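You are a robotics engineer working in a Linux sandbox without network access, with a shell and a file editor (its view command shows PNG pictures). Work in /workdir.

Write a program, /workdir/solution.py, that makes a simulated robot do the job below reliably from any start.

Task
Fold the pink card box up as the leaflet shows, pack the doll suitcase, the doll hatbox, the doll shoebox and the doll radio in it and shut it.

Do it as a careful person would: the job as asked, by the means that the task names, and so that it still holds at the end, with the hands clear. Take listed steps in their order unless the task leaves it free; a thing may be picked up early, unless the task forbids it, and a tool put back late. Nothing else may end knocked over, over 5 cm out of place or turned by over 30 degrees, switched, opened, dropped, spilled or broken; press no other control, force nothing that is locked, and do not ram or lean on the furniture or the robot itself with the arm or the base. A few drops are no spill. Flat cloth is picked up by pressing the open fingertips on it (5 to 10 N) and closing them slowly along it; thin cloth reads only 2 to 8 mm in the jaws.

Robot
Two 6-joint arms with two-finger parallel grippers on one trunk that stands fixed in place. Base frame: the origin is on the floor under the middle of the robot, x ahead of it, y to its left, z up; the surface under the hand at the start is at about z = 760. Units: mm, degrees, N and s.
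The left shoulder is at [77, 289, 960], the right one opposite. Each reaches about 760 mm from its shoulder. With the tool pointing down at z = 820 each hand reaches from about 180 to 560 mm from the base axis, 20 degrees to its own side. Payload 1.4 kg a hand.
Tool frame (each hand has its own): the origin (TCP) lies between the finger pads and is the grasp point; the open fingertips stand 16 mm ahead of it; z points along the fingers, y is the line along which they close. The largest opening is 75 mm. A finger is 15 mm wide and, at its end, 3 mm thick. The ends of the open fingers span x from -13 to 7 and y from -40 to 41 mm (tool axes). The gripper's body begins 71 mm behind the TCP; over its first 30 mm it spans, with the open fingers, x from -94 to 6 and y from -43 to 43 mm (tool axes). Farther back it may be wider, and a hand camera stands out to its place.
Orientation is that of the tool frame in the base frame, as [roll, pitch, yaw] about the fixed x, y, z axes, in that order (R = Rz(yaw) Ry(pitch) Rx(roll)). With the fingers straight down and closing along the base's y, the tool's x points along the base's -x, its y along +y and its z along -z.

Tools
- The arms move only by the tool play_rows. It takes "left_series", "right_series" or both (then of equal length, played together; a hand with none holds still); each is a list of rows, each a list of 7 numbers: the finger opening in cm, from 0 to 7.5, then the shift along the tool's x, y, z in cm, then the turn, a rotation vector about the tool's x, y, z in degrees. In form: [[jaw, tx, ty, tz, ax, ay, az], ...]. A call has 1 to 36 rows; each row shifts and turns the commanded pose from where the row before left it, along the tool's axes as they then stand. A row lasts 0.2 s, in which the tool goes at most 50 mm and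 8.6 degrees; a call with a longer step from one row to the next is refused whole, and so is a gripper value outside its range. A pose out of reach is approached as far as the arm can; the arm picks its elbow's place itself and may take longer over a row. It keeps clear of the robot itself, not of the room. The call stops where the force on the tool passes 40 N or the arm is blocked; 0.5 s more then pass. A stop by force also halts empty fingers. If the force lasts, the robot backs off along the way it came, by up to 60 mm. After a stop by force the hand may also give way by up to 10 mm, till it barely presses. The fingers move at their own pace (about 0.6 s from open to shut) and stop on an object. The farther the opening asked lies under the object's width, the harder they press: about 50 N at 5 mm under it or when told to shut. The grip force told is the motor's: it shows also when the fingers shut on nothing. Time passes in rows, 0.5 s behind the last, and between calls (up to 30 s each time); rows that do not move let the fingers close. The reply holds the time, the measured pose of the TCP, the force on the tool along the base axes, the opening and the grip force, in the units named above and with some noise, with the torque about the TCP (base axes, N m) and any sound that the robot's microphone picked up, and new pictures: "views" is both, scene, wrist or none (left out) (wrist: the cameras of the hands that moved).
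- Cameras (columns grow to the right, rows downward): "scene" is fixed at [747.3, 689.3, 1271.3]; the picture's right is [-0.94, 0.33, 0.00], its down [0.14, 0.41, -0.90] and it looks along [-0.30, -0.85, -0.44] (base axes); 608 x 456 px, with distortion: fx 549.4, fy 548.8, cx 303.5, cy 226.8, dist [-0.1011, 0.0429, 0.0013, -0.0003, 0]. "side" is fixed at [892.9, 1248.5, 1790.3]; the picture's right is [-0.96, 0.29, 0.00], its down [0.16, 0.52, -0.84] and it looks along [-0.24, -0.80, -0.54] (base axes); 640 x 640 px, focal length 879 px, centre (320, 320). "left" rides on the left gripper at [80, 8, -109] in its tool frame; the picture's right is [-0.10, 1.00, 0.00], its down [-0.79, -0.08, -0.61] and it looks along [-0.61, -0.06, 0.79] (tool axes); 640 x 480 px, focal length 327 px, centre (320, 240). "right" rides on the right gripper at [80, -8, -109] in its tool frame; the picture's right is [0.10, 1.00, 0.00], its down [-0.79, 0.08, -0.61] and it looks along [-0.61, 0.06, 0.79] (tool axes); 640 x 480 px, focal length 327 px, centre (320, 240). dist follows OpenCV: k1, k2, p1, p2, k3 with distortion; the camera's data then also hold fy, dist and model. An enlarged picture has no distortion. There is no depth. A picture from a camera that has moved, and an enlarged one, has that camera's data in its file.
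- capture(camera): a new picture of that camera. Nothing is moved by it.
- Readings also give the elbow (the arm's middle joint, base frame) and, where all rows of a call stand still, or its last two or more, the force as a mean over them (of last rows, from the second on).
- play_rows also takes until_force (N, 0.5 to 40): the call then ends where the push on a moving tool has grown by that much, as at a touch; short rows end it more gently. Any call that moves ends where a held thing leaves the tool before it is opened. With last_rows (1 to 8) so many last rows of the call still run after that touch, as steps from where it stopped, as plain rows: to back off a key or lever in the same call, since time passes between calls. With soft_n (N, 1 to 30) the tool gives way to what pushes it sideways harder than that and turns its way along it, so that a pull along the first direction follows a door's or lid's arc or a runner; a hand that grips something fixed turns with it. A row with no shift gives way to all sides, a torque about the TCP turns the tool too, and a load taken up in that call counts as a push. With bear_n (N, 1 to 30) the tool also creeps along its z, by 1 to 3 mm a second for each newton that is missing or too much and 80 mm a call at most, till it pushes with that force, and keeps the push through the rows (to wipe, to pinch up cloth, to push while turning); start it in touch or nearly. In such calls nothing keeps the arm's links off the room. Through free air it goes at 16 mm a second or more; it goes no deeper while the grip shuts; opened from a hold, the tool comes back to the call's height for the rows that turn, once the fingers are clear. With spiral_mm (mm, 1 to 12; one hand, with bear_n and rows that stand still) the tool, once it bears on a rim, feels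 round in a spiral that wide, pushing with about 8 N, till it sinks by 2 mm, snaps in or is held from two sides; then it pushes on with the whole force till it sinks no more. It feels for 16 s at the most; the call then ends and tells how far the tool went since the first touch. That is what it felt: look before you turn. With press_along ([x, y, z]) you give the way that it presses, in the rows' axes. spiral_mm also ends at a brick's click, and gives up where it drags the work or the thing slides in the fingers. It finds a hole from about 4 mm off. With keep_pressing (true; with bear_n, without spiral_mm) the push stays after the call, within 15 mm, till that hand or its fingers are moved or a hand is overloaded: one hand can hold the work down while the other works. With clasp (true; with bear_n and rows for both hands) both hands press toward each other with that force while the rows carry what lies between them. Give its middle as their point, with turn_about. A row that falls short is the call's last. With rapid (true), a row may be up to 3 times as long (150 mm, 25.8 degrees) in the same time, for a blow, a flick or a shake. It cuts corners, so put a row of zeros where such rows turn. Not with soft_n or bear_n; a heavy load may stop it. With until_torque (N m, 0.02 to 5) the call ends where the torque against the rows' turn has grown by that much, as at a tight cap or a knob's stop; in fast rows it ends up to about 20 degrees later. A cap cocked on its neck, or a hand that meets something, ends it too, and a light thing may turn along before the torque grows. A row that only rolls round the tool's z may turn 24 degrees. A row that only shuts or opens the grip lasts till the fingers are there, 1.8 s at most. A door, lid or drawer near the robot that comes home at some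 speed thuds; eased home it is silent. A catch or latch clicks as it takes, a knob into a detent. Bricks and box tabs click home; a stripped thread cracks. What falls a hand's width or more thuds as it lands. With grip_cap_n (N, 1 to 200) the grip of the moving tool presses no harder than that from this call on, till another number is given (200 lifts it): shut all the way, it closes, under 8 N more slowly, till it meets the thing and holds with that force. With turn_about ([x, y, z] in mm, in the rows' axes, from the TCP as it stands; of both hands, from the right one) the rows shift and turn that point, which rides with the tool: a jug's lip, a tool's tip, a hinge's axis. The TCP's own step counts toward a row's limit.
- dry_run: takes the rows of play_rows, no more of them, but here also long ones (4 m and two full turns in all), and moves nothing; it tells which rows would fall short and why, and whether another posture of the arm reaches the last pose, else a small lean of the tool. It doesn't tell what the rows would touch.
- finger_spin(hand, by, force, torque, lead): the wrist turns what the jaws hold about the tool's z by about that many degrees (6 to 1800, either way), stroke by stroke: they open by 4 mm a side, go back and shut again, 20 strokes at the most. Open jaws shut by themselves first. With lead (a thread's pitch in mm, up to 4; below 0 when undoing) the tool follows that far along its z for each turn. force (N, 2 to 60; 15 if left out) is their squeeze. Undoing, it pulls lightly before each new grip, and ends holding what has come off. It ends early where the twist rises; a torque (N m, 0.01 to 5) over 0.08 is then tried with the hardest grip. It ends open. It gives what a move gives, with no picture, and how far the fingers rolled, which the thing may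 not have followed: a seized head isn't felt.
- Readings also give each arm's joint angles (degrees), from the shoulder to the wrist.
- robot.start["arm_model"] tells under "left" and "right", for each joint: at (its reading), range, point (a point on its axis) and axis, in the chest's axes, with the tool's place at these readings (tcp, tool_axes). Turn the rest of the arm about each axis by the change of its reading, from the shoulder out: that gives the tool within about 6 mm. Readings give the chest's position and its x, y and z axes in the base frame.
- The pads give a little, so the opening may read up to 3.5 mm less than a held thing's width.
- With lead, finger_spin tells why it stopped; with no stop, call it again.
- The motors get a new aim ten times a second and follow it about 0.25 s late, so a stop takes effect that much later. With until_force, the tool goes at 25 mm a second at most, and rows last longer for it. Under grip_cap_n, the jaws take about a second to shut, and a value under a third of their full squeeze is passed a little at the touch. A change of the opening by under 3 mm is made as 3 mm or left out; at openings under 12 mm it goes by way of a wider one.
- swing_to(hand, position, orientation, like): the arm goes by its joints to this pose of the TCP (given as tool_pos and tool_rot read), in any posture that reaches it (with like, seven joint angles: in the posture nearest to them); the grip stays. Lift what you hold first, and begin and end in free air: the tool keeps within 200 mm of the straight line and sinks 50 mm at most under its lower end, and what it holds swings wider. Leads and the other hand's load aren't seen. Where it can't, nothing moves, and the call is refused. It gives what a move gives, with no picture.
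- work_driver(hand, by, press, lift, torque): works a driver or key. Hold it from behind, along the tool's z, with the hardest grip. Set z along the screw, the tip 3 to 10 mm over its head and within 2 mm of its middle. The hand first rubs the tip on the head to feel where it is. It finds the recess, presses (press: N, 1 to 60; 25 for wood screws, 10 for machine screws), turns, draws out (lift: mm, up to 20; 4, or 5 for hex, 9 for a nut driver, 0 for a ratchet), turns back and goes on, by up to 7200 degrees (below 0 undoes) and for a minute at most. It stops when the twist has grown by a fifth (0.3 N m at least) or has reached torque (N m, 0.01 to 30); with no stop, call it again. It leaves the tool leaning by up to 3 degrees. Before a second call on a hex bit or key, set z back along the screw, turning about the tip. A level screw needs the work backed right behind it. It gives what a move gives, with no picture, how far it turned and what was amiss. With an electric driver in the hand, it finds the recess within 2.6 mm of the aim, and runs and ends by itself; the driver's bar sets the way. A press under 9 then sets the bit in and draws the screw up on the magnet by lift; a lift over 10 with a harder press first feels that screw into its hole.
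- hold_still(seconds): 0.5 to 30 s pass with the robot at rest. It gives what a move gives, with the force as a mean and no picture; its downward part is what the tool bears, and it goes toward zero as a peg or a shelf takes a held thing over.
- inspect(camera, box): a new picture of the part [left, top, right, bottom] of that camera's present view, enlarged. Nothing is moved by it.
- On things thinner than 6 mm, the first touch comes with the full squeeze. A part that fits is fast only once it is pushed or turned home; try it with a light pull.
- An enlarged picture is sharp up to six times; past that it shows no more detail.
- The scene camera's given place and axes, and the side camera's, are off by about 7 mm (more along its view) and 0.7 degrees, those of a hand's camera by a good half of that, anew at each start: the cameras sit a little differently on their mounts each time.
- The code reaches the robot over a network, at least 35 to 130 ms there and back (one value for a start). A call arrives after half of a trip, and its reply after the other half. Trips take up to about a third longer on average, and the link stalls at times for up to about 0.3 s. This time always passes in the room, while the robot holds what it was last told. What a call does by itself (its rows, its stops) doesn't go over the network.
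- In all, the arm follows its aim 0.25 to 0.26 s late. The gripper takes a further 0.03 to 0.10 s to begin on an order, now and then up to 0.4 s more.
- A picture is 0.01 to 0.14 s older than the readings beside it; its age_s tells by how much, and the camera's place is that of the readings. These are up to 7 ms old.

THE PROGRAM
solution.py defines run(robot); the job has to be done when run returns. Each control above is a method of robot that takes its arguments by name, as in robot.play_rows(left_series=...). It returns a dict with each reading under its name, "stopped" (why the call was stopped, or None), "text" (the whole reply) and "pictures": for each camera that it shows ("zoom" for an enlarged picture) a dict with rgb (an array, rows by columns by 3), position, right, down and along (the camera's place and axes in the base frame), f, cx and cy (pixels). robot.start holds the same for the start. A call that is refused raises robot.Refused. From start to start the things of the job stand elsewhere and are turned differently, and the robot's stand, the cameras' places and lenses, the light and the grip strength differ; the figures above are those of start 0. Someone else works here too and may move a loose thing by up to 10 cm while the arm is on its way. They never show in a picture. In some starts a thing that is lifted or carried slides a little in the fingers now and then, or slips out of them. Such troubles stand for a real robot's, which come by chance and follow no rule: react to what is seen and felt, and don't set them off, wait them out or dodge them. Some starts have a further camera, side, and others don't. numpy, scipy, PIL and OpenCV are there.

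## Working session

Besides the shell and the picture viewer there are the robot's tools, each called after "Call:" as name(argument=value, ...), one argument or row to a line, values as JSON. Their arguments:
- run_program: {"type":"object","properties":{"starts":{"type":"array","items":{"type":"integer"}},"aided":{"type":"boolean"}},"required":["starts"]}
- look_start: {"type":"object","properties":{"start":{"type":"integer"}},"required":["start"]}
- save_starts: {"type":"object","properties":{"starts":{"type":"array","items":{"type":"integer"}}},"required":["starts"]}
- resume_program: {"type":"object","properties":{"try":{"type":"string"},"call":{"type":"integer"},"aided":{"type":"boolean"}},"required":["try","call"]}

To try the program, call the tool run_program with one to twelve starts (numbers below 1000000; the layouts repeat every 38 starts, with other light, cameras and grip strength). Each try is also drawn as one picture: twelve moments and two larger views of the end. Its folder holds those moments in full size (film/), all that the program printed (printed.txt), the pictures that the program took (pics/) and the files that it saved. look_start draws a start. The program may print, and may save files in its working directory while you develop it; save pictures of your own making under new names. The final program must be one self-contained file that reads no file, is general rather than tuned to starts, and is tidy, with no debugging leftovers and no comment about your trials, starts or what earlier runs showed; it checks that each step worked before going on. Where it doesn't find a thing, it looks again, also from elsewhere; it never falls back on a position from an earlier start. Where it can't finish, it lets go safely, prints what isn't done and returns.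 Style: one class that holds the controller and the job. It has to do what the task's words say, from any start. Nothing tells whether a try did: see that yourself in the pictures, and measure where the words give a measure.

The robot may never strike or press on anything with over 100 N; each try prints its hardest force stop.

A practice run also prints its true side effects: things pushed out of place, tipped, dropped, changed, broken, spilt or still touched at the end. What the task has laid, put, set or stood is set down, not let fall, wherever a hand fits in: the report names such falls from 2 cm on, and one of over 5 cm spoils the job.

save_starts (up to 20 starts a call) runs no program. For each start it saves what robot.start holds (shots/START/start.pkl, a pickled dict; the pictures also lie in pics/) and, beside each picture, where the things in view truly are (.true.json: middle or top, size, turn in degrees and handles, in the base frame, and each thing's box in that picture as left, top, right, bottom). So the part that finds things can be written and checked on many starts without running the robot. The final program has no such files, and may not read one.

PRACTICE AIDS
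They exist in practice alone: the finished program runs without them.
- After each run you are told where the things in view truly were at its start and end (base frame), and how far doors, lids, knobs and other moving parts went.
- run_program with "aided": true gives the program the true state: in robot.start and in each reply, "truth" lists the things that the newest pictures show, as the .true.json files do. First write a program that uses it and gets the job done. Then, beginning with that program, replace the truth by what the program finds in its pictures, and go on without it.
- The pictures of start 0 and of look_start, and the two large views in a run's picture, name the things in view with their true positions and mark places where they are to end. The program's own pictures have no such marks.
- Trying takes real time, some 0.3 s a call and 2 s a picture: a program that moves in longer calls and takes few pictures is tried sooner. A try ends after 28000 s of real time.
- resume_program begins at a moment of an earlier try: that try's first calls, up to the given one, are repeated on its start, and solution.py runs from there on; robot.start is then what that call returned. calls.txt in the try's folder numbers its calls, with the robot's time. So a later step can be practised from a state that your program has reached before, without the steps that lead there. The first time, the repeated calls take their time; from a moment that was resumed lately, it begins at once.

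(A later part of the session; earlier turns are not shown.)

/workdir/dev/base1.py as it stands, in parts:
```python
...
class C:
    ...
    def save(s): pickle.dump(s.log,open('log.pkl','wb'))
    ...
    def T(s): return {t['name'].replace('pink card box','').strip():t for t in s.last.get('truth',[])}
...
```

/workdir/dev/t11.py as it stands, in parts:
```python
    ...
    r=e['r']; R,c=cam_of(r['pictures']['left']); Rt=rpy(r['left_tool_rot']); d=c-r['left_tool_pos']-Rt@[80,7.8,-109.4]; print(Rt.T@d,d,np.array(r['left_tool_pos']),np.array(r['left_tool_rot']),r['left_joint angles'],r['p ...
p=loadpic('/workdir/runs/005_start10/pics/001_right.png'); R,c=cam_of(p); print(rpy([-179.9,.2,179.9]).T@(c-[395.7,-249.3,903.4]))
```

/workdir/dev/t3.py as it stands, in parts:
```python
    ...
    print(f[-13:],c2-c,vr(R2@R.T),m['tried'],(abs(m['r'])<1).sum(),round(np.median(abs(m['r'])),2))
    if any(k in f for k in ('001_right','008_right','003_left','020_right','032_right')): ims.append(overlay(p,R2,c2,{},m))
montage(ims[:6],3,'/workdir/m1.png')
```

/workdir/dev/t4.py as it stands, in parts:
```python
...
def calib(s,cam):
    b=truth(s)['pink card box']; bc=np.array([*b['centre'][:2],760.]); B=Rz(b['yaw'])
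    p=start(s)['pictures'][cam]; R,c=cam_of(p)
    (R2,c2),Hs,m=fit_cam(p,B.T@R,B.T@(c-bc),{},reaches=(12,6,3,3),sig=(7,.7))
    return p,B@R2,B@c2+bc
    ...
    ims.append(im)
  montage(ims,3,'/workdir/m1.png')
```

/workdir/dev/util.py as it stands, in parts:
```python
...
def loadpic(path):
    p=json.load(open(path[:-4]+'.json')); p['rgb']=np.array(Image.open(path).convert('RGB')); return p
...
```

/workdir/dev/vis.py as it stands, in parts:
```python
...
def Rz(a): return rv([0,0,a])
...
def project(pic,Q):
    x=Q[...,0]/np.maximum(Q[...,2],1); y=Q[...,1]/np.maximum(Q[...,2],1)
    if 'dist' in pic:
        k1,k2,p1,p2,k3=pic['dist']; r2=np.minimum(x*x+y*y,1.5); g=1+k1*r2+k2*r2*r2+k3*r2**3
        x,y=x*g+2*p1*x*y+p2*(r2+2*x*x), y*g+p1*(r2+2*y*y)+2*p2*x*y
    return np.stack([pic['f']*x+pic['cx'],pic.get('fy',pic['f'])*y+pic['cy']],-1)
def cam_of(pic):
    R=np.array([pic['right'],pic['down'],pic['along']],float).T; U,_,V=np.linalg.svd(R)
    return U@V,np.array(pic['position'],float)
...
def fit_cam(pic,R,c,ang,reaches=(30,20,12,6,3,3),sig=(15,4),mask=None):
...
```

```bash
cd /workdir/dev; cat > t12.py <<'EOF'
from util import start,montage,loadpic,truth
from vis import *
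from t4 import calib
MR=np.array([[.0976,.9952,0],[-.787,.0772,-.6122],[-.6093,.0597,.7907]]).T; MC=np.array([80,-7.8,-109.4])+np.array([7,0,13.2])-[8.44,-.74,14.9]
B=Rz(-91); bc=np.array([468,-182,760.]); d='/workdir/runs/005_start10/pics/'
_,Rs,cs=calib(10,'scene')
ims=[]
for hp,zp,plane in (('018_right','019_zoom','xz'),('020_right','021_zoom','yz'),('008_right','009_zoom','yz')):
    p=loadpic(d+hp+'.png'); R,c=cam_of(p); (R,c),_,_=fit_cam(p,B.T@R,B.T@(c-bc),{}); Rt=B@R@MR.T; pt=B@c+bc-Rt@MC
    z=loadpic(d+zp+'.png'); sc=4
    if plane=='xz': a,b=np.meshgrid(np.arange(-110,110,1/sc),np.arange(-180,30,1/sc)); L=np.stack([a,0*a-1.5,b],-1); a0=-110
    else: a,b=np.meshgrid(np.arange(-65,65,1/sc),np.arange(-180,30,1/sc)); L=np.stack([0*a+7,a,b],-1); a0=-65
    u=project(z,((L@Rt.T+pt)-cs)@Rs).astype(np.float32)
    im=cv2.remap((255*(z['rgb']/255.)**.55).astype(np.uint8),u[...,0],u[...,1],cv2.INTER_CUBIC)
    for x in range(-100,110,10):
        if x%20==0: cv2.putText(im,str(x),((x-a0)*sc-10,835),0,.4,(0,0,255),1)
        for y in range(-180,30,10):
            cv2.drawMarker(im,((x-a0)*sc,(y+180)*sc),(0,255,0),cv2.MARKER_CROSS,4)
            if y%20==0: cv2.putText(im,str(y),(0,(y+180)*sc+4),0,.4,(0,0,255),1)
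    ims.append(im)
from PIL import Image
Image.fromarray(np.concatenate(ims,1)).save('/workdir/m1.png')
EOF
python3 t12.py
```

```text
(no output)
```

View /workdir/m1.png

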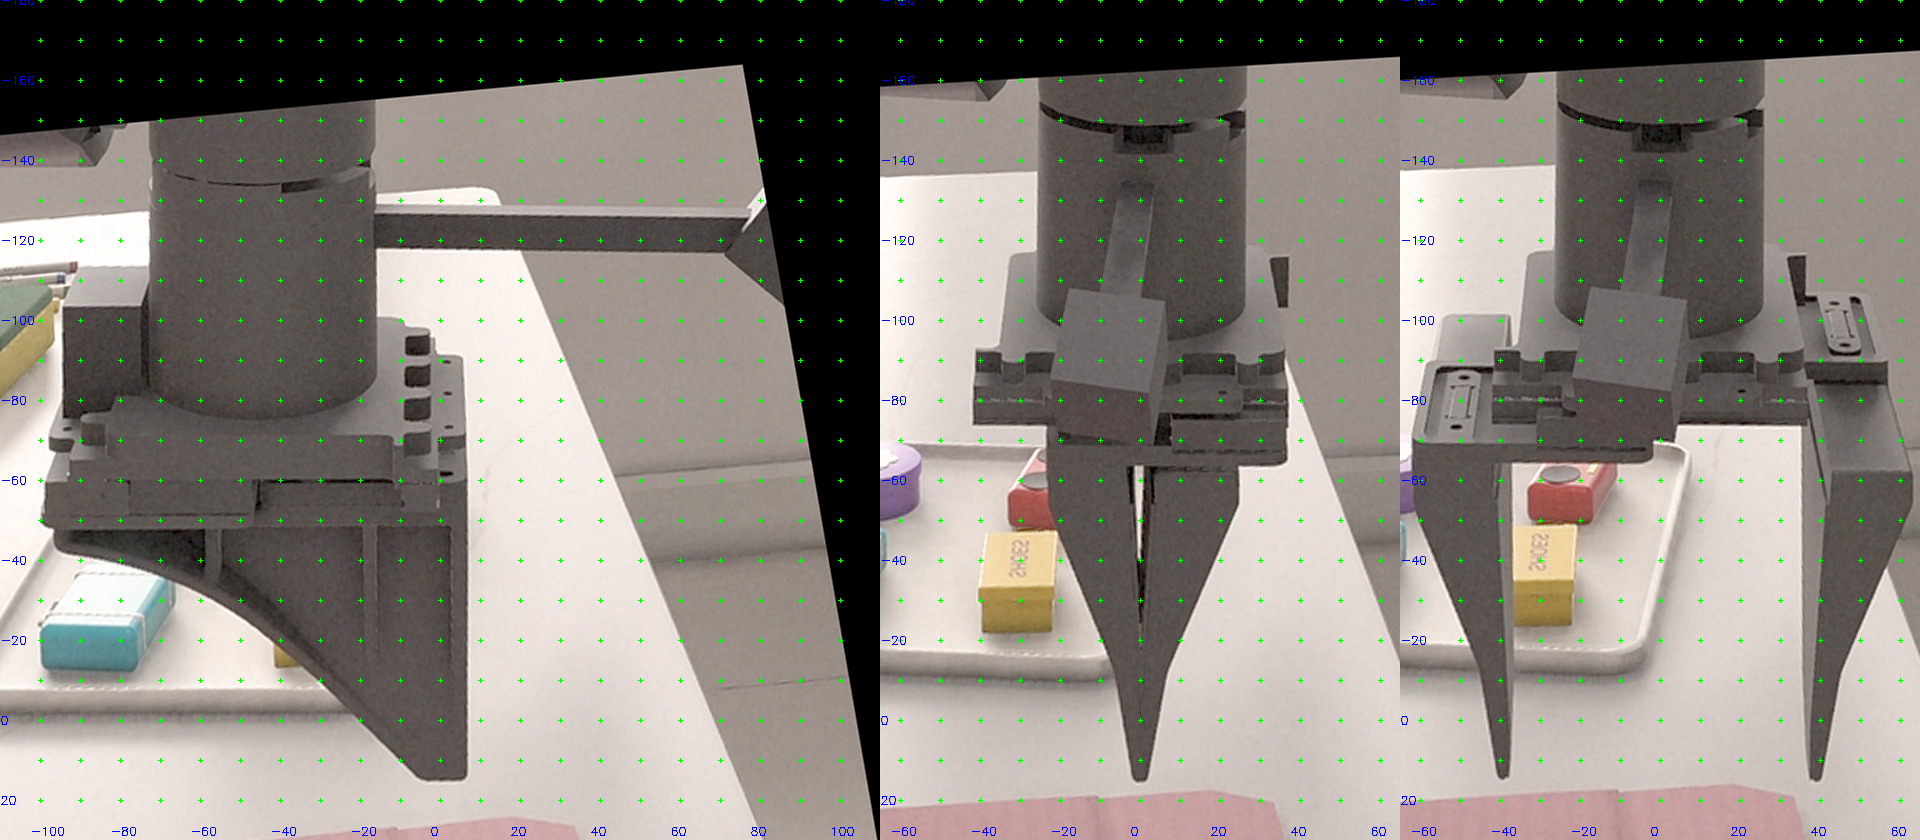

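```bash
cd /workdir; ls; ls dev runs; cat dev/base1.py
```

```text
dev
m1.png
m2.png
pics
runs
shots
solution.py
start0
dev:
base0.py
base1.py
cal_009_start25.pkl
cal_009_start34.pkl
e1.py
e2.py
e3.py
e4.py
kin.py
mont.py
mosaic.png
o.txt
t1.py
t10.py
t11.py
t12.py
t2.py
t3.py
t4.py
t5.py
t6.py
t7.py
t8.py
t9.py
util.py
vis.py

runs:
003_start5
004_start10
005_start10
006_start10
007_start5
008_start25
009_start25
009_start34
import json, pickle, time, numpy as np, cv2
from scipy.spatial.transform import Rotation as Rot
np.set_printoptions(precision=1,suppress=True,linewidth=200)
def rv(v): return cv2.Rodrigues(np.radians(np.asarray(v,float)))[0]
def vr(R): return np.degrees(Rot.from_matrix(R).as_rotvec())
def rpy(a): return Rot.from_euler('xyz',a,degrees=True).as_matrix()
def Rz(a): return rv([0,0,a])
DOWN=np.diag([-1.,1,-1])
SG={'left':1,'right':-1}
LIM=np.array([[-148,173],[-88,118],[2,175],[-88,88],[2,178],[-118,118.]])
JP=np.array([[60,0,919.],[80,0,960],[80,0,1224],[325,0,1284],[399,0,1284],[434,0,1284]])
def fk(h,q,full=False):
    sg=SG[h]; A=np.array([[0,0,-sg],[0,1,0],[0,1,0],[0,1,0],[0,0,sg],[-sg,0,0.]]); o=np.array([0,300.*sg,0])
    R=np.eye(3); t=np.zeros(3); P=[];X=[];Rs=[]
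    for i,a in enumerate(np.asarray(q)-[0,0,90,0,90,0]):
        P.append(R@JP[i]+t+o); X.append(R@A[i]); Q=rv(A[i]*a); t=R@(JP[i]-Q@JP[i])+t; R=R@Q; Rs.append(R)
    p=R@[565.3,0,1240]+t+o; Rt=R@np.array([[0,0,1],[0,1,0],[-1,0,0.]])
    return (p,Rt,np.array(P),np.array(X),Rs) if full else (p,Rt)
def jac(h,q,at=None):
    p,R,P,X,_=fk(h,q,True)
    if at is not None: p=p+R@at
    return np.c_[np.cross(X,p-P)/1000,X].T
def ik(h,p,R):
    sg=SG[h]
    W=np.array(p)-166.3*R[:,2]-44*R[:,0]-[60,300*sg,960]
    a=np.arctan2(W[1],W[0]); Rp=Rz(-np.degrees(a))@R; z=Rp[:,2]
    yaw=np.arcsin(np.clip(z[1],-1,1)); pit=np.arctan2(-z[2],z[0])
    r=np.hypot(W[0],W[1])-20-74*np.cos(pit); u=W[2]+74*np.sin(pit)
    d=np.hypot(r,u); L1,L2=264,252.24
    q3=193.76-np.degrees(np.arccos(np.clip((L1*L1+L2*L2-d*d)/(2*L1*L2),-1,1)))
    q2=90-np.degrees(np.arctan2(u,r)+np.arccos(np.clip((L1*L1+d*d-L2*L2)/(2*L1*d),-1,1)))
    q4=np.degrees(pit)-q2-(q3-90)
    R5=rv([0,np.degrees(pit),0])@Rz(np.degrees(yaw))@np.array([[0,0,1],[0,1,0],[-1,0,0.]])
    Q=R5.T@Rp; q6=np.degrees(np.arctan2(Q[1,0],Q[0,0]))
    q=np.array([-sg*np.degrees(a),q2,q3,q4,90+sg*np.degrees(yaw),-sg*q6])
    return q, min(L1+L2-d,(q-LIM[:,0]).min(),(LIM[:,1]-q).min())
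def Q(r,h): return np.array(r[h+'_joint angles'])[[0,1,3,4,5,6]]
class C:
    def __init__(s,robot):
        s.r=robot; s.last=robot.start; s.log=[]
        s.cmd={h:s.read(h) for h in SG}
        s.jaw={h:min(75,s.last[h+'_grip_width']) for h in SG}
    def read(s,h): return np.array(s.last[h+'_tool_pos'],float), rpy(s.last[h+'_tool_rot'])
    def note(s,r,h,tag=''):
        s.last=r; s.log.append(dict(r=r,h=h,cmd=dict(s.cmd),tag=tag))
        ex=[l for l in r['text'].split('\n') if not l.startswith(('t:','left_','right_','chest')) and 'joints allow' not in l]
        if ex: print('   !!',ex)
    def save(s): pickle.dump(s.log,open('log.pkl','wb'))
    def rows(s,h,way,jaw=None,v=30,w=7,n=None):
        out=[]
        if jaw is not None: s.jaw[h]=jaw
        for p,R in way:
            p0,R0=s.cmd[h]; p=np.array(p,float)
            a=vr(R0.T@R); m=n or max(1,int(np.ceil(max(np.linalg.norm(p-p0)/v,np.linalg.norm(a)/w))))
            for i in range(m): out.append([float(x) for x in (s.jaw[h]/10,*((R0@rv(a*i/m)).T@(p-p0)/m/10),*(a/m))])
            s.cmd[h]=(p,R)
        return out
    def play(s,h,rows,**k):
        for i in range(0,len(rows),36):
            kk=k if i+36>=len(rows) else {}
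            s.note(s.r.play_rows(**{h+'_series':rows[i:i+36]},**kk),h)
        return s.last
    def go(s,h,p,R=None,jaw=None,v=30,w=7,n=None,**k):
        if R is None: R=s.cmd[h][1]
        return s.play(h,s.rows(h,[(p,R)],jaw,v,w,n),**k)
    def jgo(s,h,q,jaw=None,**k):
        q0=ik(h,*s.cmd[h])[0]; m=int(np.ceil(abs(q-q0).max()/5))
        return s.play(h,s.rows(h,[fk(h,q0+(q-q0)*(i+1)/m) for i in range(m)],jaw,v=45,w=8),**k)
    def T(s): return {t['name'].replace('pink card box','').strip():t for t in s.last.get('truth',[])}
    def box(s):
        t=s.T()['']; s.bc=np.array([*t['centre'][:2],760.]); s.bR=Rz(t['yaw'])
    def W(s,*p): return s.bc+s.bR@np.array(p,float)
    def B(s,p): return s.bR.T@(np.array(p)-s.bc)
```

```bash
cd /workdir/dev; cat vis.py; cat util.py; cat mont.py; cat t10.py; cat e4.py
```

```text
import numpy as np, cv2
from scipy.spatial.transform import Rotation as Rot
def rv(v): return cv2.Rodrigues(np.radians(np.asarray(v,float)))[0]
def vr(R): return np.degrees(Rot.from_matrix(R).as_rotvec())
def Rz(a): return rv([0,0,a])
def _m(poly): return [(-x,y) for x,y in poly][::-1]
def _sym(half): return half+_m(half)
# name: parent, pivot, axis, outline (counter-clockwise), indices of the outline's cut edges
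PANELS={'base':(None,(0,0),(1,0),_sym([(96.5,-71.5),(96.5,71.5)]),[]),
 'front':('base',(0,-71.5),(-1,0),_sym([(98,-119.5),(98,-71.5)]),[0,2]),
 'top':('front',(0,-119.5),(-1,0),_sym([(93.5,-126.4),(93.5,-119.5)]),[]),
 'inner':('top',(0,-126.4),(-1,0),_sym([(90.4,-172.9),(93.5,-126.4)]),[0,2,3]),
 'back':('base',(0,71.5),(1,0),_sym([(96.3,71.5),(96.3,119.5)]),[0,2]),
 'lid':('back',(0,119.5),(1,0),_sym([(92,119.5),(92,253.2)]),[]),
 'flap':('lid',(0,253.2),(1,0),_sym([(87,253.2),(75.3,293.5)]),[0,1,2])}
for _s,_g in (('R',1),('L',-1)):
    for _n,_p,_pv,_ax,_o,_c in (
      ('side','base',(96.5,0),(0,-1),[(96.5,-68.3),(144.6,-68.3),(144.6,68.3),(96.5,68.3)],[1]),
      ('ear','side'+_s,(0,-68.3),(-1,0),[(99.6,-68.3),(99.6,-128.3),(132.8,-128.3),(142.9,-108),(142.9,-68.3)],[0,1,2,3]),
      ('bear','side'+_s,(0,68.3),(1,0),[(99.6,68.3),(142.9,68.3),(142.9,104),(132.8,124),(99.6,124)],[1,2,3,4]),
      ('wing','lid',(92,0),(0,-1),[(92,125),(99,126),(107,131),(115.5,141),(124,153),(132,170),(132,231.4),(92,247)],[1,2,3,4,5,6])):
        if _g<0: _o=_m(_o); _c=[(len(_o)-2-i)%len(_o) for i in _c]; _ax=(_ax[0],-_ax[1])
        PANELS[_n+_s]=(_p,(_pv[0]*_g,_pv[1]),_ax,_o,_c)
NAMES=list(PANELS)
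def frames(ang):
    F={}
    for n,(par,pv,ax,_,_) in PANELS.items():
        if par is None: F[n]=(np.eye(3),np.zeros(3)); continue
        R,t=F[par]; Q=rv(np.array([*ax,0])*ang.get(n,0)); c=np.array([*pv,1.5])
        F[n]=(R@Q,R@(c-Q@c)+t)
    return F
def samples(step=4):
    S=[]
    for k,(n,(_,_,_,o,cut)) in enumerate(PANELS.items()):
        segs=[(o[i],o[(i+1)%len(o)]) for i in cut]
        if n=='base':
            for x0,x1 in ((34.5,71.1),(-71.1,-34.5)):
                q=[(x0,-67.5),(x0,-62.8),(x1,-62.8),(x1,-67.5)]; segs+=[(q[i],q[(i+1)%4]) for i in range(4)]
        if n=='inner':
            segs=segs[:2]+[((a,y),(b,y)) for a,b,y in ((-90.4,-71,-172.9),(-68,-38,-175.7),(-35,35,-172.9),(38,68,-175.7),(71,90.4,-172.9))]
        for j,(a,b) in enumerate(segs):
            a=np.array(a,float); b=np.array(b,float); L=np.linalg.norm(b-a); d=(b-a)/L; m=max(1,int(L/step))
            for u in (np.arange(m)+.5)/m: S.append([k,*(a+(b-a)*u),d[1],-d[0],k*100+j])
    return np.array(S)
SAMP=samples()
def project(pic,Q):
    x=Q[...,0]/np.maximum(Q[...,2],1); y=Q[...,1]/np.maximum(Q[...,2],1)
    if 'dist' in pic:
        k1,k2,p1,p2,k3=pic['dist']; r2=np.minimum(x*x+y*y,1.5); g=1+k1*r2+k2*r2*r2+k3*r2**3
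        x,y=x*g+2*p1*x*y+p2*(r2+2*x*x), y*g+p1*(r2+2*y*y)+2*p2*x*y
    return np.stack([pic['f']*x+pic['cx'],pic.get('fy',pic['f'])*y+pic['cy']],-1)
def cam_of(pic):
    R=np.array([pic['right'],pic['down'],pic['along']],float).T; U,_,V=np.linalg.svd(R)
    return U@V,np.array(pic['position'],float)
def hits(F,eye,P,own=None,upto=.995):
    out=np.zeros(len(P),bool)
    for k,n in enumerate(NAMES):
        R,t=F[n]; e=R.T@(eye-t); Q=(P-t)@R; d=Q-e
        u=(1.5-e[2])/np.where(abs(d[:,2])<1e-9,1e-9,d[:,2]); X=e[:2]+u[:,None]*d[:,:2]
        o=np.array(PANELS[n][3],float); E=np.roll(o,-1,0)-o
        ins=((E[:,0]*(X[:,None,1]-o[:,1])-E[:,1]*(X[:,None,0]-o[:,0]))>=0).all(1)&(u>0)&(u<upto)
        if own is not None: ins&=own!=k
        out|=ins
    return out
def place(F,k,L):
    R=np.array([F[n][0] for n in NAMES])[k]; t=np.array([F[n][1] for n in NAMES])[k]
    return np.einsum('nij,nj->ni',R,L)+t
def prep(pic):
    if 'chroma' not in pic:
        im=pic['rgb'].astype(np.float32); im=cv2.GaussianBlur(im,(0,0),.6)
        pic['chroma']=im[...,0]-im[...,1]; pic['im']=im
    return pic
def measure(pic,R,c,ang,reach,use=None,mask=None):
    """R,c: the camera in the box frame"""
    prep(pic); F=frames(ang); S=SAMP
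    if use is not None: S=S[np.isin(S[:,0],[NAMES.index(n) for n in use])]
    k=S[:,0].astype(int)
    Rk=np.array([F[n][0] for n in NAMES])[k]
    mid=place(F,k,np.c_[S[:,1:3],np.full(len(S),1.5)]); view=c-mid; view/=np.linalg.norm(view,axis=1)[:,None]
    face=(Rk[:,:,2]*view).sum(1)
    L=np.c_[S[:,1:3],np.where(face>0,3.,0.)]; P=place(F,k,L)
    out=np.einsum('nij,nj->ni',Rk[:,:,:2],S[:,3:5]); tan=np.cross(Rk[:,:,2],out)
    pr=lambda X:project(pic,(X-c)@R)
    u=pr(P); tt=pr(P+tan)-u; oo=pr(P+out)-u
    n=np.c_[tt[:,1],-tt[:,0]]/(np.linalg.norm(tt,axis=1)[:,None]+1e-9); n*=np.sign((n*oo).sum(1))[:,None]
    H,W=pic['chroma'].shape
    ok=(abs(face)>.2)&(((P-c)@R)[:,2]>30)&(u>3).all(1)&(u<[W-4,H-4]).all(1)
    ok&=~hits(F,c,P-2*out,k)&~hits(F,c,P,k)
    cutw=((pr(P-Rk[:,:,2]*np.sign(face)[:,None]*3)-u)*n).sum(1)
    ok&=(cutw>1.5)|~hits(F,c,P+2.5*out,k,9)|(k==0)
    if mask is not None: ok&=mask[np.clip(u[:,1],0,H-1).astype(int),np.clip(u[:,0],0,W-1).astype(int)]==0
    k,L,u,n,tt,seg=k[ok],L[ok],u[ok],n[ok],tt[ok],S[ok,5]
    if len(k)==0: return None
    s=np.arange(-reach-4,reach+4.01,.5)
    G=(u[:,None]+s[None,:,None]*n[:,None]).astype(np.float32); t=np.c_[-n[:,1],n[:,0]].astype(np.float32)
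    def look(img):
        return sum(cv2.remap(img,G[...,0]+j*t[:,:1],G[...,1]+j*t[:,1:],cv2.INTER_LINEAR,borderMode=cv2.BORDER_REPLICATE) for j in (-1,0,1))/3
    C=look(pic['chroma']); I=look(pic['im'])
    g=(C[:,6:-10]-C[:,10:-6]); inner=C[:,2:-14]; red=I[:,2:-14,0]
    outer=np.minimum(C[:,11:-5],C[:,13:-3])
    good=(inner>.14*red)&(inner>14)&(outer<.72*inner)
    if mask is not None: good&=look(mask.astype(np.float32))[:,12:-4]<.1
    sc=np.where(good,g/np.maximum(inner,1),0)
    peak=(sc>=np.roll(sc,1,1))&(sc>np.roll(sc,-1,1))&(sc>.16); peak[:,[0,-1]]=False
    w=np.where(peak,np.minimum(sc,.4)*np.exp(-.5*(s[8:-8]/(.8*reach))**2),0)
    j=w.argmax(1); i=np.arange(len(j)); f=w[i,j]>0; j=np.clip(j,1,g.shape[1]-2)
    a,b,d=g[i,j-1],g[i,j],g[i,j+1]; off=s[8:-8][j]+.5*np.clip(.5*(a-d)/np.minimum(a-2*b+d,-1e-6),-1,1)
    return dict(k=k[f],L=L[f],n=n[f],u=(u+off[:,None]*n)[f],off=off[f],seg=seg[f],tried=len(k))
def fit_cam(pic,R,c,ang,reaches=(30,20,12,6,3,3),sig=(15,4),mask=None):
    R0,c0=R,c; x=np.zeros(6); F=frames(ang)
    cam=lambda x:(rv(x[3:])@R0,c0+x[:3])
    Pi=np.diag(1/np.repeat(sig,3)**2.)
    for reach in reaches:
        m=measure(pic,*cam(x),ang,reach,mask=mask)
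        if m is None or len(m['k'])<10: return None
        P=place(F,m['k'],m['L'])
        def res(x):
            R,c=cam(x); return ((project(pic,(P-c)@R)-m['u'])*m['n']).sum(1)
        for it in range(4):
            r=res(x); J=np.array([(res(x+np.eye(6)[i]*1e-2)-r)/1e-2 for i in range(6)]).T
            sc=max(.5,reach/(3+2*it)); w=1/(1+(r/sc)**2)**2/sc**2
            Hs=(J.T*w)@J*.25
            x=x-np.linalg.solve(Hs+Pi,(J.T*w)@r*.25+Pi@x)
    r=res(x); m['r']=r
    return cam(x),Hs,m
def overlay(pic,R,c,ang,m=None,sc=1):
    im=cv2.resize(np.ascontiguousarray(pic['rgb']),None,fx=sc,fy=sc,interpolation=cv2.INTER_CUBIC); F=frames(ang)
    for n in NAMES:
        o=np.array(PANELS[n][3],float); Q,t=F[n]
        z=3 if (Q.T@(c-t))[2]>1.5 else 0
        o=np.concatenate([np.linspace(a,b,8) for a,b in zip(o,np.roll(o,-1,0))])
        X=(np.c_[o,np.full(len(o),z)]@Q.T+t-c)@R
        if X[:,2].min()>5: cv2.polylines(im,[np.int32(((project(pic,X)+.5)*sc-.5)*16)],True,(0,255,255),1,cv2.LINE_AA,4)
    if m is not None:
        for u,r in zip(m['u'],m['r']): cv2.circle(im,tuple(np.int32((u+.5)*sc)),1,(0,255,0) if abs(r)<1 else (255,0,0),-1)
    return im
import json,glob,pickle,numpy as np,cv2
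from PIL import Image
def truth(s):
    T={}
    for f in glob.glob(f'/workdir/shots/{s}/pics/*.true.json'):
        for t in json.load(open(f))['things']: T[t['name']]=t
    return T
def start(s): return pickle.load(open(f'/workdir/shots/{s}/start.pkl','rb'))
def Rz(a):
    a=np.radians(a); return np.array([[np.cos(a),-np.sin(a),0],[np.sin(a),np.cos(a),0],[0,0,1]])
def proj(p,P):
    R=np.array([p['right'],p['down'],p['along']],float)
    q=(np.asarray(P,float)-np.array(p['position']))@R.T
    x=q[...,0]/q[...,2]; y=q[...,1]/q[...,2]
    if 'dist' in p:
        k1,k2,p1,p2,k3=p['dist']; r2=x*x+y*y; g=1+k1*r2+k2*r2*r2+k3*r2**3
        x,y=x*g+2*p1*x*y+p2*(r2+2*x*x), y*g+p1*(r2+2*y*y)+2*p2*x*y
    u=np.stack([p['f']*x+p['cx'],p.get('fy',p['f'])*y+p['cy']],-1)
    u[q[...,2]<=0]=-1e4
    return u
def rect(p,c,yaw,x0,x1,y0,y1,sc,z=763):
    X,Y=np.meshgrid(np.arange(x0,x1,1/sc),np.arange(y1,y0,-1/sc))
    P=np.stack([X,Y,0*X],-1)@Rz(yaw).T+np.array([c[0],c[1],z])
    u=proj(p,P).astype(np.float32)
    return cv2.remap(p['rgb'],u[...,0],u[...,1],cv2.INTER_CUBIC)
def loadpic(path):
    p=json.load(open(path[:-4]+'.json')); p['rgb']=np.array(Image.open(path).convert('RGB')); return p
def montage(ims,n,out):
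    h=max(i.shape[0] for i in ims); w=max(i.shape[1] for i in ims)
    W=np.zeros((h*((len(ims)+n-1)//n),w*n,3),np.uint8)
    for k,i in enumerate(ims): W[(k//n)*h:(k//n)*h+i.shape[0],(k%n)*w:(k%n)*w+i.shape[1]]=i
    Image.fromarray(W).save(out)
import sys
from util import *
run=sys.argv[1]; pat=sys.argv[2] if len(sys.argv)>2 else ''; n=int(sys.argv[3]) if len(sys.argv)>3 else 3; sc=float(sys.argv[4]) if len(sys.argv)>4 else 1
import re
d=glob.glob(f'/workdir/runs/{run}_*')[0]
fs=[f for f in sorted(glob.glob(d+'/pics/*.png'),key=lambda f:(int(f.split('/')[-1].split('_')[0]),f)) if re.search(pat,f.split('/')[-1]) and not f.split('/')[-1].startswith('000')]
ims=[]
for f in fs:
    im=cv2.resize(np.array(Image.open(f).convert('RGB')),None,fx=sc,fy=sc,interpolation=cv2.INTER_AREA); cv2.putText(im,f.split('/')[-1][:-4],(3,15),0,.5,(0,255,0),1); ims.append(im)
print(len(ims)); montage(ims,n,'/workdir/m1.png')
from util import start,montage
from vis import *
from base1 import rpy,pickle
np.set_printoptions(precision=2,suppress=True,linewidth=200)
MOUNT={h:(np.array([[-.0976*g,.9952,0],[-.787,-.0772*g,-.6122],[-.6093,-.0597*g,.7907]]).T,np.array([80,7.8*g,-109.4])) for h,g in (('left',1),('right',-1))}
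def apex(pic,u,r):
    Z=4; x0,y0=int(u[0]-r),int(u[1]-r)
    g=pic['rgb'][y0:y0+int(2.4*r),x0:x0+2*r].max(2).astype(np.float32)
    g=cv2.GaussianBlur(cv2.resize(g,None,fx=Z,fy=Z,interpolation=cv2.INTER_CUBIC),(0,0),2)
    lo,hi=np.percentile(g,2),np.percentile(g,60); thr=(lo+hi)/2
    for it in range(2):
        m=cv2.morphologyEx((g<thr).astype(np.uint8),cv2.MORPH_OPEN,np.ones((9,9),np.uint8))
        n,lab,st,_=cv2.connectedComponentsWithStats(m); k=[i for i in range(1,n) if (lab[-1]==i).any()]
        if not k: return None
        k=max(k,key=lambda i:st[i,4]); ys,xs=np.nonzero(lab==k); top=ys.min()
        if top<12: return None
        xm=xs[ys<top+3*Z].mean(); j=int(xm)
        thr=(g[top+3*Z:top+5*Z,j].mean()+np.median(g[max(0,top-5*Z):top-2*Z,max(0,j-8):j+8]))/2
    return np.array([x0+(xm+.5)/Z-.5,y0+top/Z-.5])
out={h:[] for h in MOUNT}
for s in range(38):
    d=start(s)
    for h in MOUNT:
        p=d['pictures'][h]; R,c=MOUNT[h]
        U=[apex(p,project(p,((np.array([3,y,16])-c)@R)[None])[0],30) for y in (-39,39)]
        if any(u is None for u in U): continue
        D=[R@np.r_[(u+.5-[320,240])/p['f'],1] for u in U]
        t=np.linalg.lstsq(np.c_[-D[0],D[1]],[0,77.6,0],rcond=None)[0]
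        X=[c+t[0]*D[0],c+t[1]*D[1]]; out[h].append(np.r_[s,(X[0]+X[1])/2,X[1]-X[0]])
for h in out:
    A=np.array(out[h]); A=A[abs(A[:,[4,6]]).max(1)<1.5]; print(h,len(A),A.mean(0),np.median(A,0),A.std(0),((A[:,1:4]-A[:,1:4].mean(0))@MOUNT[h][0]).std(0)); print(A[np.isin(A[:,0],(10,25,34))])
log=pickle.load(open('/workdir/runs/009_start25/log.pkl','rb'))
for e in [e for e in log if 'left' in e['r'].get('pictures',{})][:10]:
    r=e['r']; R,c=cam_of(r['pictures']['left']); Rt=rpy(r['left_tool_rot']); print(Rt.T@(c-r['left_tool_pos']),vr(Rt.T@R@MOUNT['left'][0].T),np.array(r['left_tool_pos']),r['left_grip_width'])
def run(robot):
    c=C(robot); c.box(); rng=np.random.default_rng(1)
    park={'left':np.array([-30,5,100,70,90,0.]),'right':np.array([-10,0,95,70,90,0.])}
    for h in SG:
        p,R=fk(h,park[h]); c.cmd[h]=(p,R)
        c.note(robot.swing_to(hand=h,position=list(p),orientation=list(Rot.from_matrix(R).as_euler('xyz',degrees=True))),h)
    for h in ('right','left'):
        n=0; q0=ik(h,*c.cmd[h])[0]
        for it in range(200000):
            p=c.W(rng.uniform(-150,150),rng.uniform(-120,120),rng.uniform(50,170))
            a=rng.uniform(0,360); R=rv(rng.uniform(0,55)*np.array([np.cos(a),np.sin(a),0]))@Rz(rng.uniform(-180,180))@DOWN
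            q,m=ik(h,p,R)
            if m<6: continue
            ok=True
            for u in np.linspace(0,1,12):
                pp,RR,P,_,_=fk(h,q0+(q-q0)*u,True)
                pts=np.array([pp+RR@x for x in ([0,0,16],[95,0,-109],[-95,50,-70],[-95,-50,-70],[-80,0,-170],[-44,0,-240])])
                b=np.array([c.B(x) for x in pts])
                if pts[:,2].min()<785 or ((pts[:,0]<190)&(pts[:,2]<930)).any() or (((b[:,0]>190)|(b[:,1]>260))&(b[:,1]>-50)&(b[:,2]<250)).any(): ok=False;break
            if not ok: continue
            cam=p+R@[80,0,-109]; al=R@[-.61,0,.79]; up=R@[.79,0,.61]; d=al+.25*up
            if d[2]>-.45: continue
            g=c.B(cam+d*(763-cam[2])/d[2])
            if abs(g[0])>90 or not -110<g[1]<150: continue
            c.jgo(h,q,jaw=0 if n else 75,views='wrist'); q0=q; n+=1
            if n%5==0:
                q0=q+rng.choice([-1,1],6)*np.array([1,-0,0,2,2,2]); c.jgo(h,q0); q0=q; c.jgo(h,q,views='wrist')
            if n>=30: break
        p,R=c.cmd[h]; c.jgo(h,q0-[0,20,0,0,0,0]); c.jgo(h,park[h])
    c.save()
```

View /workdir/start0/pics/000_side.png

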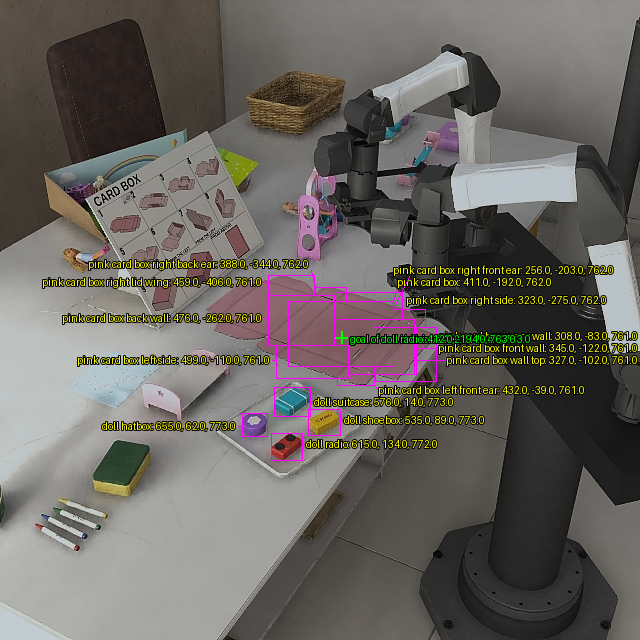

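```bash
cd /workdir/dev; cat e3.py; cat t7.py; cat t6.py; cat t4.py; ls ../runs/009_start25 | head -20; tail -5 ../runs/009_start25/calls.txt | cut -c1-300
```

```text
def run(robot):
    c=C(robot); c.box()
    c.go('right',[250,-330,1050],DOWN)
    for cam in ('scene','side'):
        for x,y in ((-75,-120),(75,-120),(-75,0),(75,0),(-75,120),(75,120),(-70,235),(70,235)):
            c.zoom(cam,c.W(x,y,0),230)
    for x in (0,):
        c.go('right',[430,-200,1000],rv([0,-25,0])@DOWN,views='wrist',jaw=75)
        robot.inspect(camera='right',box=[160,60,480,300])
import sys
from base1 import *
from scipy.optimize import least_squares
def grav(h,q):
    p,R,P,X,_=fk(h,q,True)
    M=[(1.24,(P[1]+P[2])/2),(.85,(P[2]+P[3])/2),(.46,(P[3]+P[4])/2),(.35,P[4]+R[:,2]*30),(.6,p-44*R[:,0]-95*R[:,2])]
    return np.array([sum(m*np.cross((c-P[i])/1000,[0,0,-9.81])@X[i] for j,(m,c) in enumerate(M) if j+1>=i) for i in range(6)])
def run(D,mode):
    h=D[0]['h']
    for d in D: d['g']=grav(h,d['q'])
    def res(x,raw=False):
        out=[]
        for d in D:
            dq=x[:6].copy()
            if 'c' in mode: dq+=x[15:21]*d['g']
            if 'b' in mode: dq+=x[21:27]*np.tanh(d['g']/.05)
            if 'f' in mode: dq+=x[27:33]*(d['qc']-d['q'])
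            if 's' in mode: dq+=x[33:39]*np.radians(d['q']-[45,45,70,50,90,0])
            p,R=fk(h,d['q']+dq); Rc=R@rv(x[9:12])@d['mount'][0]; c=p+R@(d['mount'][1]+x[6:9])
            Z=Rz(x[14]); c=Z@(c-[380,-80,0])+[380,-80,0]+[x[12],x[13],0]; Rc=Z@Rc
            e=np.r_[d['B'].T@(c-d['c']),d['B'].T@vr(Rc@d['R'].T)]
            C=np.linalg.inv(d['H'])*.25+np.diag([.2,.2,.2,.03,.03,.03])**2
            if raw:
                tip=d['R']@Rc.T@(p+16*R[:,2]-(p+R@(d['mount'][1]+x[6:9])))+d['c']; out.append(np.r_[Z@(p+16*R[:,2]-[380,-80,0])+[380,-80,0]+[x[12],x[13],0]-tip,e[3:]])
            else: out.append(np.linalg.solve(np.linalg.cholesky(C),e))
        if raw: return np.array(out)
        return np.r_[np.concatenate(out),x/np.r_[[3]*6,[3]*3,[.4]*3,.5,.5,.3,[3]*6,[1]*6,[1]*6,[1]*6]]
    r=least_squares(res,np.zeros(39),loss='soft_l1'); x=r.x; E=res(x,True)
    np.set_printoptions(precision=2)
    print(mode,'cost',round(r.cost),'rms',E.std(0),'\n  off',x[:6],'mount',x[6:12],'box',x[12:15],*[f'\n  {k} {x[15+6*i:21+6*i]}' for i,k in enumerate('cbfs') if k in mode])
for f in sys.argv[1:]:
    D=pickle.load(open(f,'rb'))
    for h in SG:
        d=[x for x in D if x['h']==h]
        if len(d)>8:
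            print(f,h,len(d))
            for mode in ('','c','cb','cbfs'): run(d,mode)
import sys
from util import glob,montage,truth
from vis import *
from base1 import *
from scipy.optimize import least_squares
def coarse(pic,R,c,ang):
    prep(pic); best=None
    for a in [(0,0,0)]+[(x,y,0) for x in (-3,0,3) for y in (-3,0,3) if x or y]:
        o=fit_cam(pic,rv(a)@R,c,ang,reaches=(20,10,5,3))
        if o is None: continue
        n=(abs(o[2]['r'])<.7).sum()
        if best is None or n>best[0]: best=(n,o)
    return best[1] if best else None
for run in sys.argv[1:]:
    s=int(run.split('start')[1]); log=pickle.load(open(f'/workdir/runs/{run}/log.pkl','rb'))
    b=truth(s)['pink card box']; bc=np.array([*b['centre'][:2],760.]); B=Rz(b['yaw'])
    D=[]
    for e in log:
        r=e['r']; h=e['h']
        if h in r.get('pictures',{}):
            p=r['pictures'][h]; R,c=cam_of(p); o=coarse(p,B.T@R,B.T@(c-bc),{})
            if o is None: continue
            (R2,c2),Hs,m=o; R2=B@R2; c2=B@c2+bc
            Rt=rpy(r[h+'_tool_rot']); pt=np.array(r[h+'_tool_pos'])
            qc=ik(h,*e['cmd'][h])[0]; q=ik(h,pt,Rt)[0]
            D.append(dict(h=h,q=q,qc=qc,R=R2,c=c2,H=Hs,B=B,mount=(Rt.T@R,Rt.T@(c-pt)),F=np.r_[r[h+'_contact_force'],r[h+'_ft_torque']],n=(abs(m['r'])<.7).sum(),Rn=R,cn=c))
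            Rtt=R2@D[-1]['mount'][0].T; ptt=c2-Rtt@D[-1]['mount'][1]
            print(h[0],q,'cmd-q',qc-q,'dq',ik(h,ptt,Rtt)[0]-q,'dp',ptt-pt,D[-1]['n'],np.sqrt(np.diag(np.linalg.inv(Hs)))[:3].max().round(1))
    pickle.dump(D,open(f'cal_{run}.pkl','wb'))
from util import loadpic,glob,montage,truth,start
from vis import *
np.set_printoptions(precision=1,suppress=True,linewidth=200)
def calib(s,cam):
    b=truth(s)['pink card box']; bc=np.array([*b['centre'][:2],760.]); B=Rz(b['yaw'])
    p=start(s)['pictures'][cam]; R,c=cam_of(p)
    (R2,c2),Hs,m=fit_cam(p,B.T@R,B.T@(c-bc),{},reaches=(12,6,3,3),sig=(7,.7))
    return p,B@R2,B@c2+bc
def wire(im,p,R,c,lo,hi,T=(np.eye(3),np.zeros(3)),col=(0,255,0),sc=1):
    V=np.array([[x,y,z] for x in (lo[0],hi[0]) for y in (lo[1],hi[1]) for z in (lo[2],hi[2])],float)@T[0].T+T[1]
    for i in range(8):
        for j in (1,2,4):
            if not i&j:
                X=(np.linspace(V[i],V[i|j],20)-c)@R; X=X[X[:,2]>100]
                if len(X)>1: cv2.polylines(im,[np.int32(project(p,X)*sc*16)],False,col,1,cv2.LINE_AA,4)
if __name__=='__main__':
  ims=[]
  for s,cam in ((1,'scene'),(3,'scene'),(5,'scene'),(16,'scene'),(27,'scene'),(0,'side')):
    p,R,c=calib(s,cam); im=(255*(p['rgb']/255.)**.6).astype(np.uint8)
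    wire(im,p,R,c,(-100,-450,843),(100,450,893))
    wire(im,p,R,c,(25,265,893),(95,335,960)); wire(im,p,R,c,(25,-335,893),(95,-265,960))
    ims.append(im)
  montage(ims,3,'/workdir/m1.png')
calls.txt
film
film.png
log.pkl
pics
printed.txt
solution.py
44 172.4 s play_rows
45 173.3 s play_rows
46 174.2 s play_rows
47 175.6 s play_rows
48 180.3 s play_rows
```

```bash
cd /workdir; ls runs/00[3-8]*/pics | head -80; ls pics
```

```text
runs/003_start5/pics:
000_left.json
000_left.png
000_right.json
000_right.png
000_scene.json
000_scene.png
000_side.json
000_side.png
001_zoom.json
001_zoom.png
002_zoom.json
002_zoom.png
003_zoom.json
003_zoom.png
004_zoom.json
004_zoom.png
005_zoom.json
005_zoom.png
006_zoom.json
006_zoom.png
007_zoom.json
007_zoom.png

runs/004_start10/pics:
000_left.json
000_left.png
000_right.json
000_right.png
000_scene.json
000_scene.png
000_side.json
000_side.png

runs/005_start10/pics:
000_left.json
000_left.png
000_right.json
000_right.png
000_scene.json
000_scene.png
000_side.json
000_side.png
001_right.json
001_right.png
005_right.json
005_right.png
007_zoom.json
007_zoom.png
008_right.json
008_right.png
009_zoom.json
009_zoom.png
012_right.json
012_right.png
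013_zoom.json
013_zoom.png
014_right.json
014_right.png
015_zoom.json
015_zoom.png
018_right.json
018_right.png
019_zoom.json
019_zoom.png
020_right.json
020_right.png
021_zoom.json
021_zoom.png

runs/006_start10/pics:
000_left.json
000_left.png
000_right.json
000_right.png
000_scene.json
000_scene.png
000_side.json
000_side.png
004_left.json
```

```bash
cd /workdir/dev; python mont.py 003 zoom 3 0.8
```

```text
7
```

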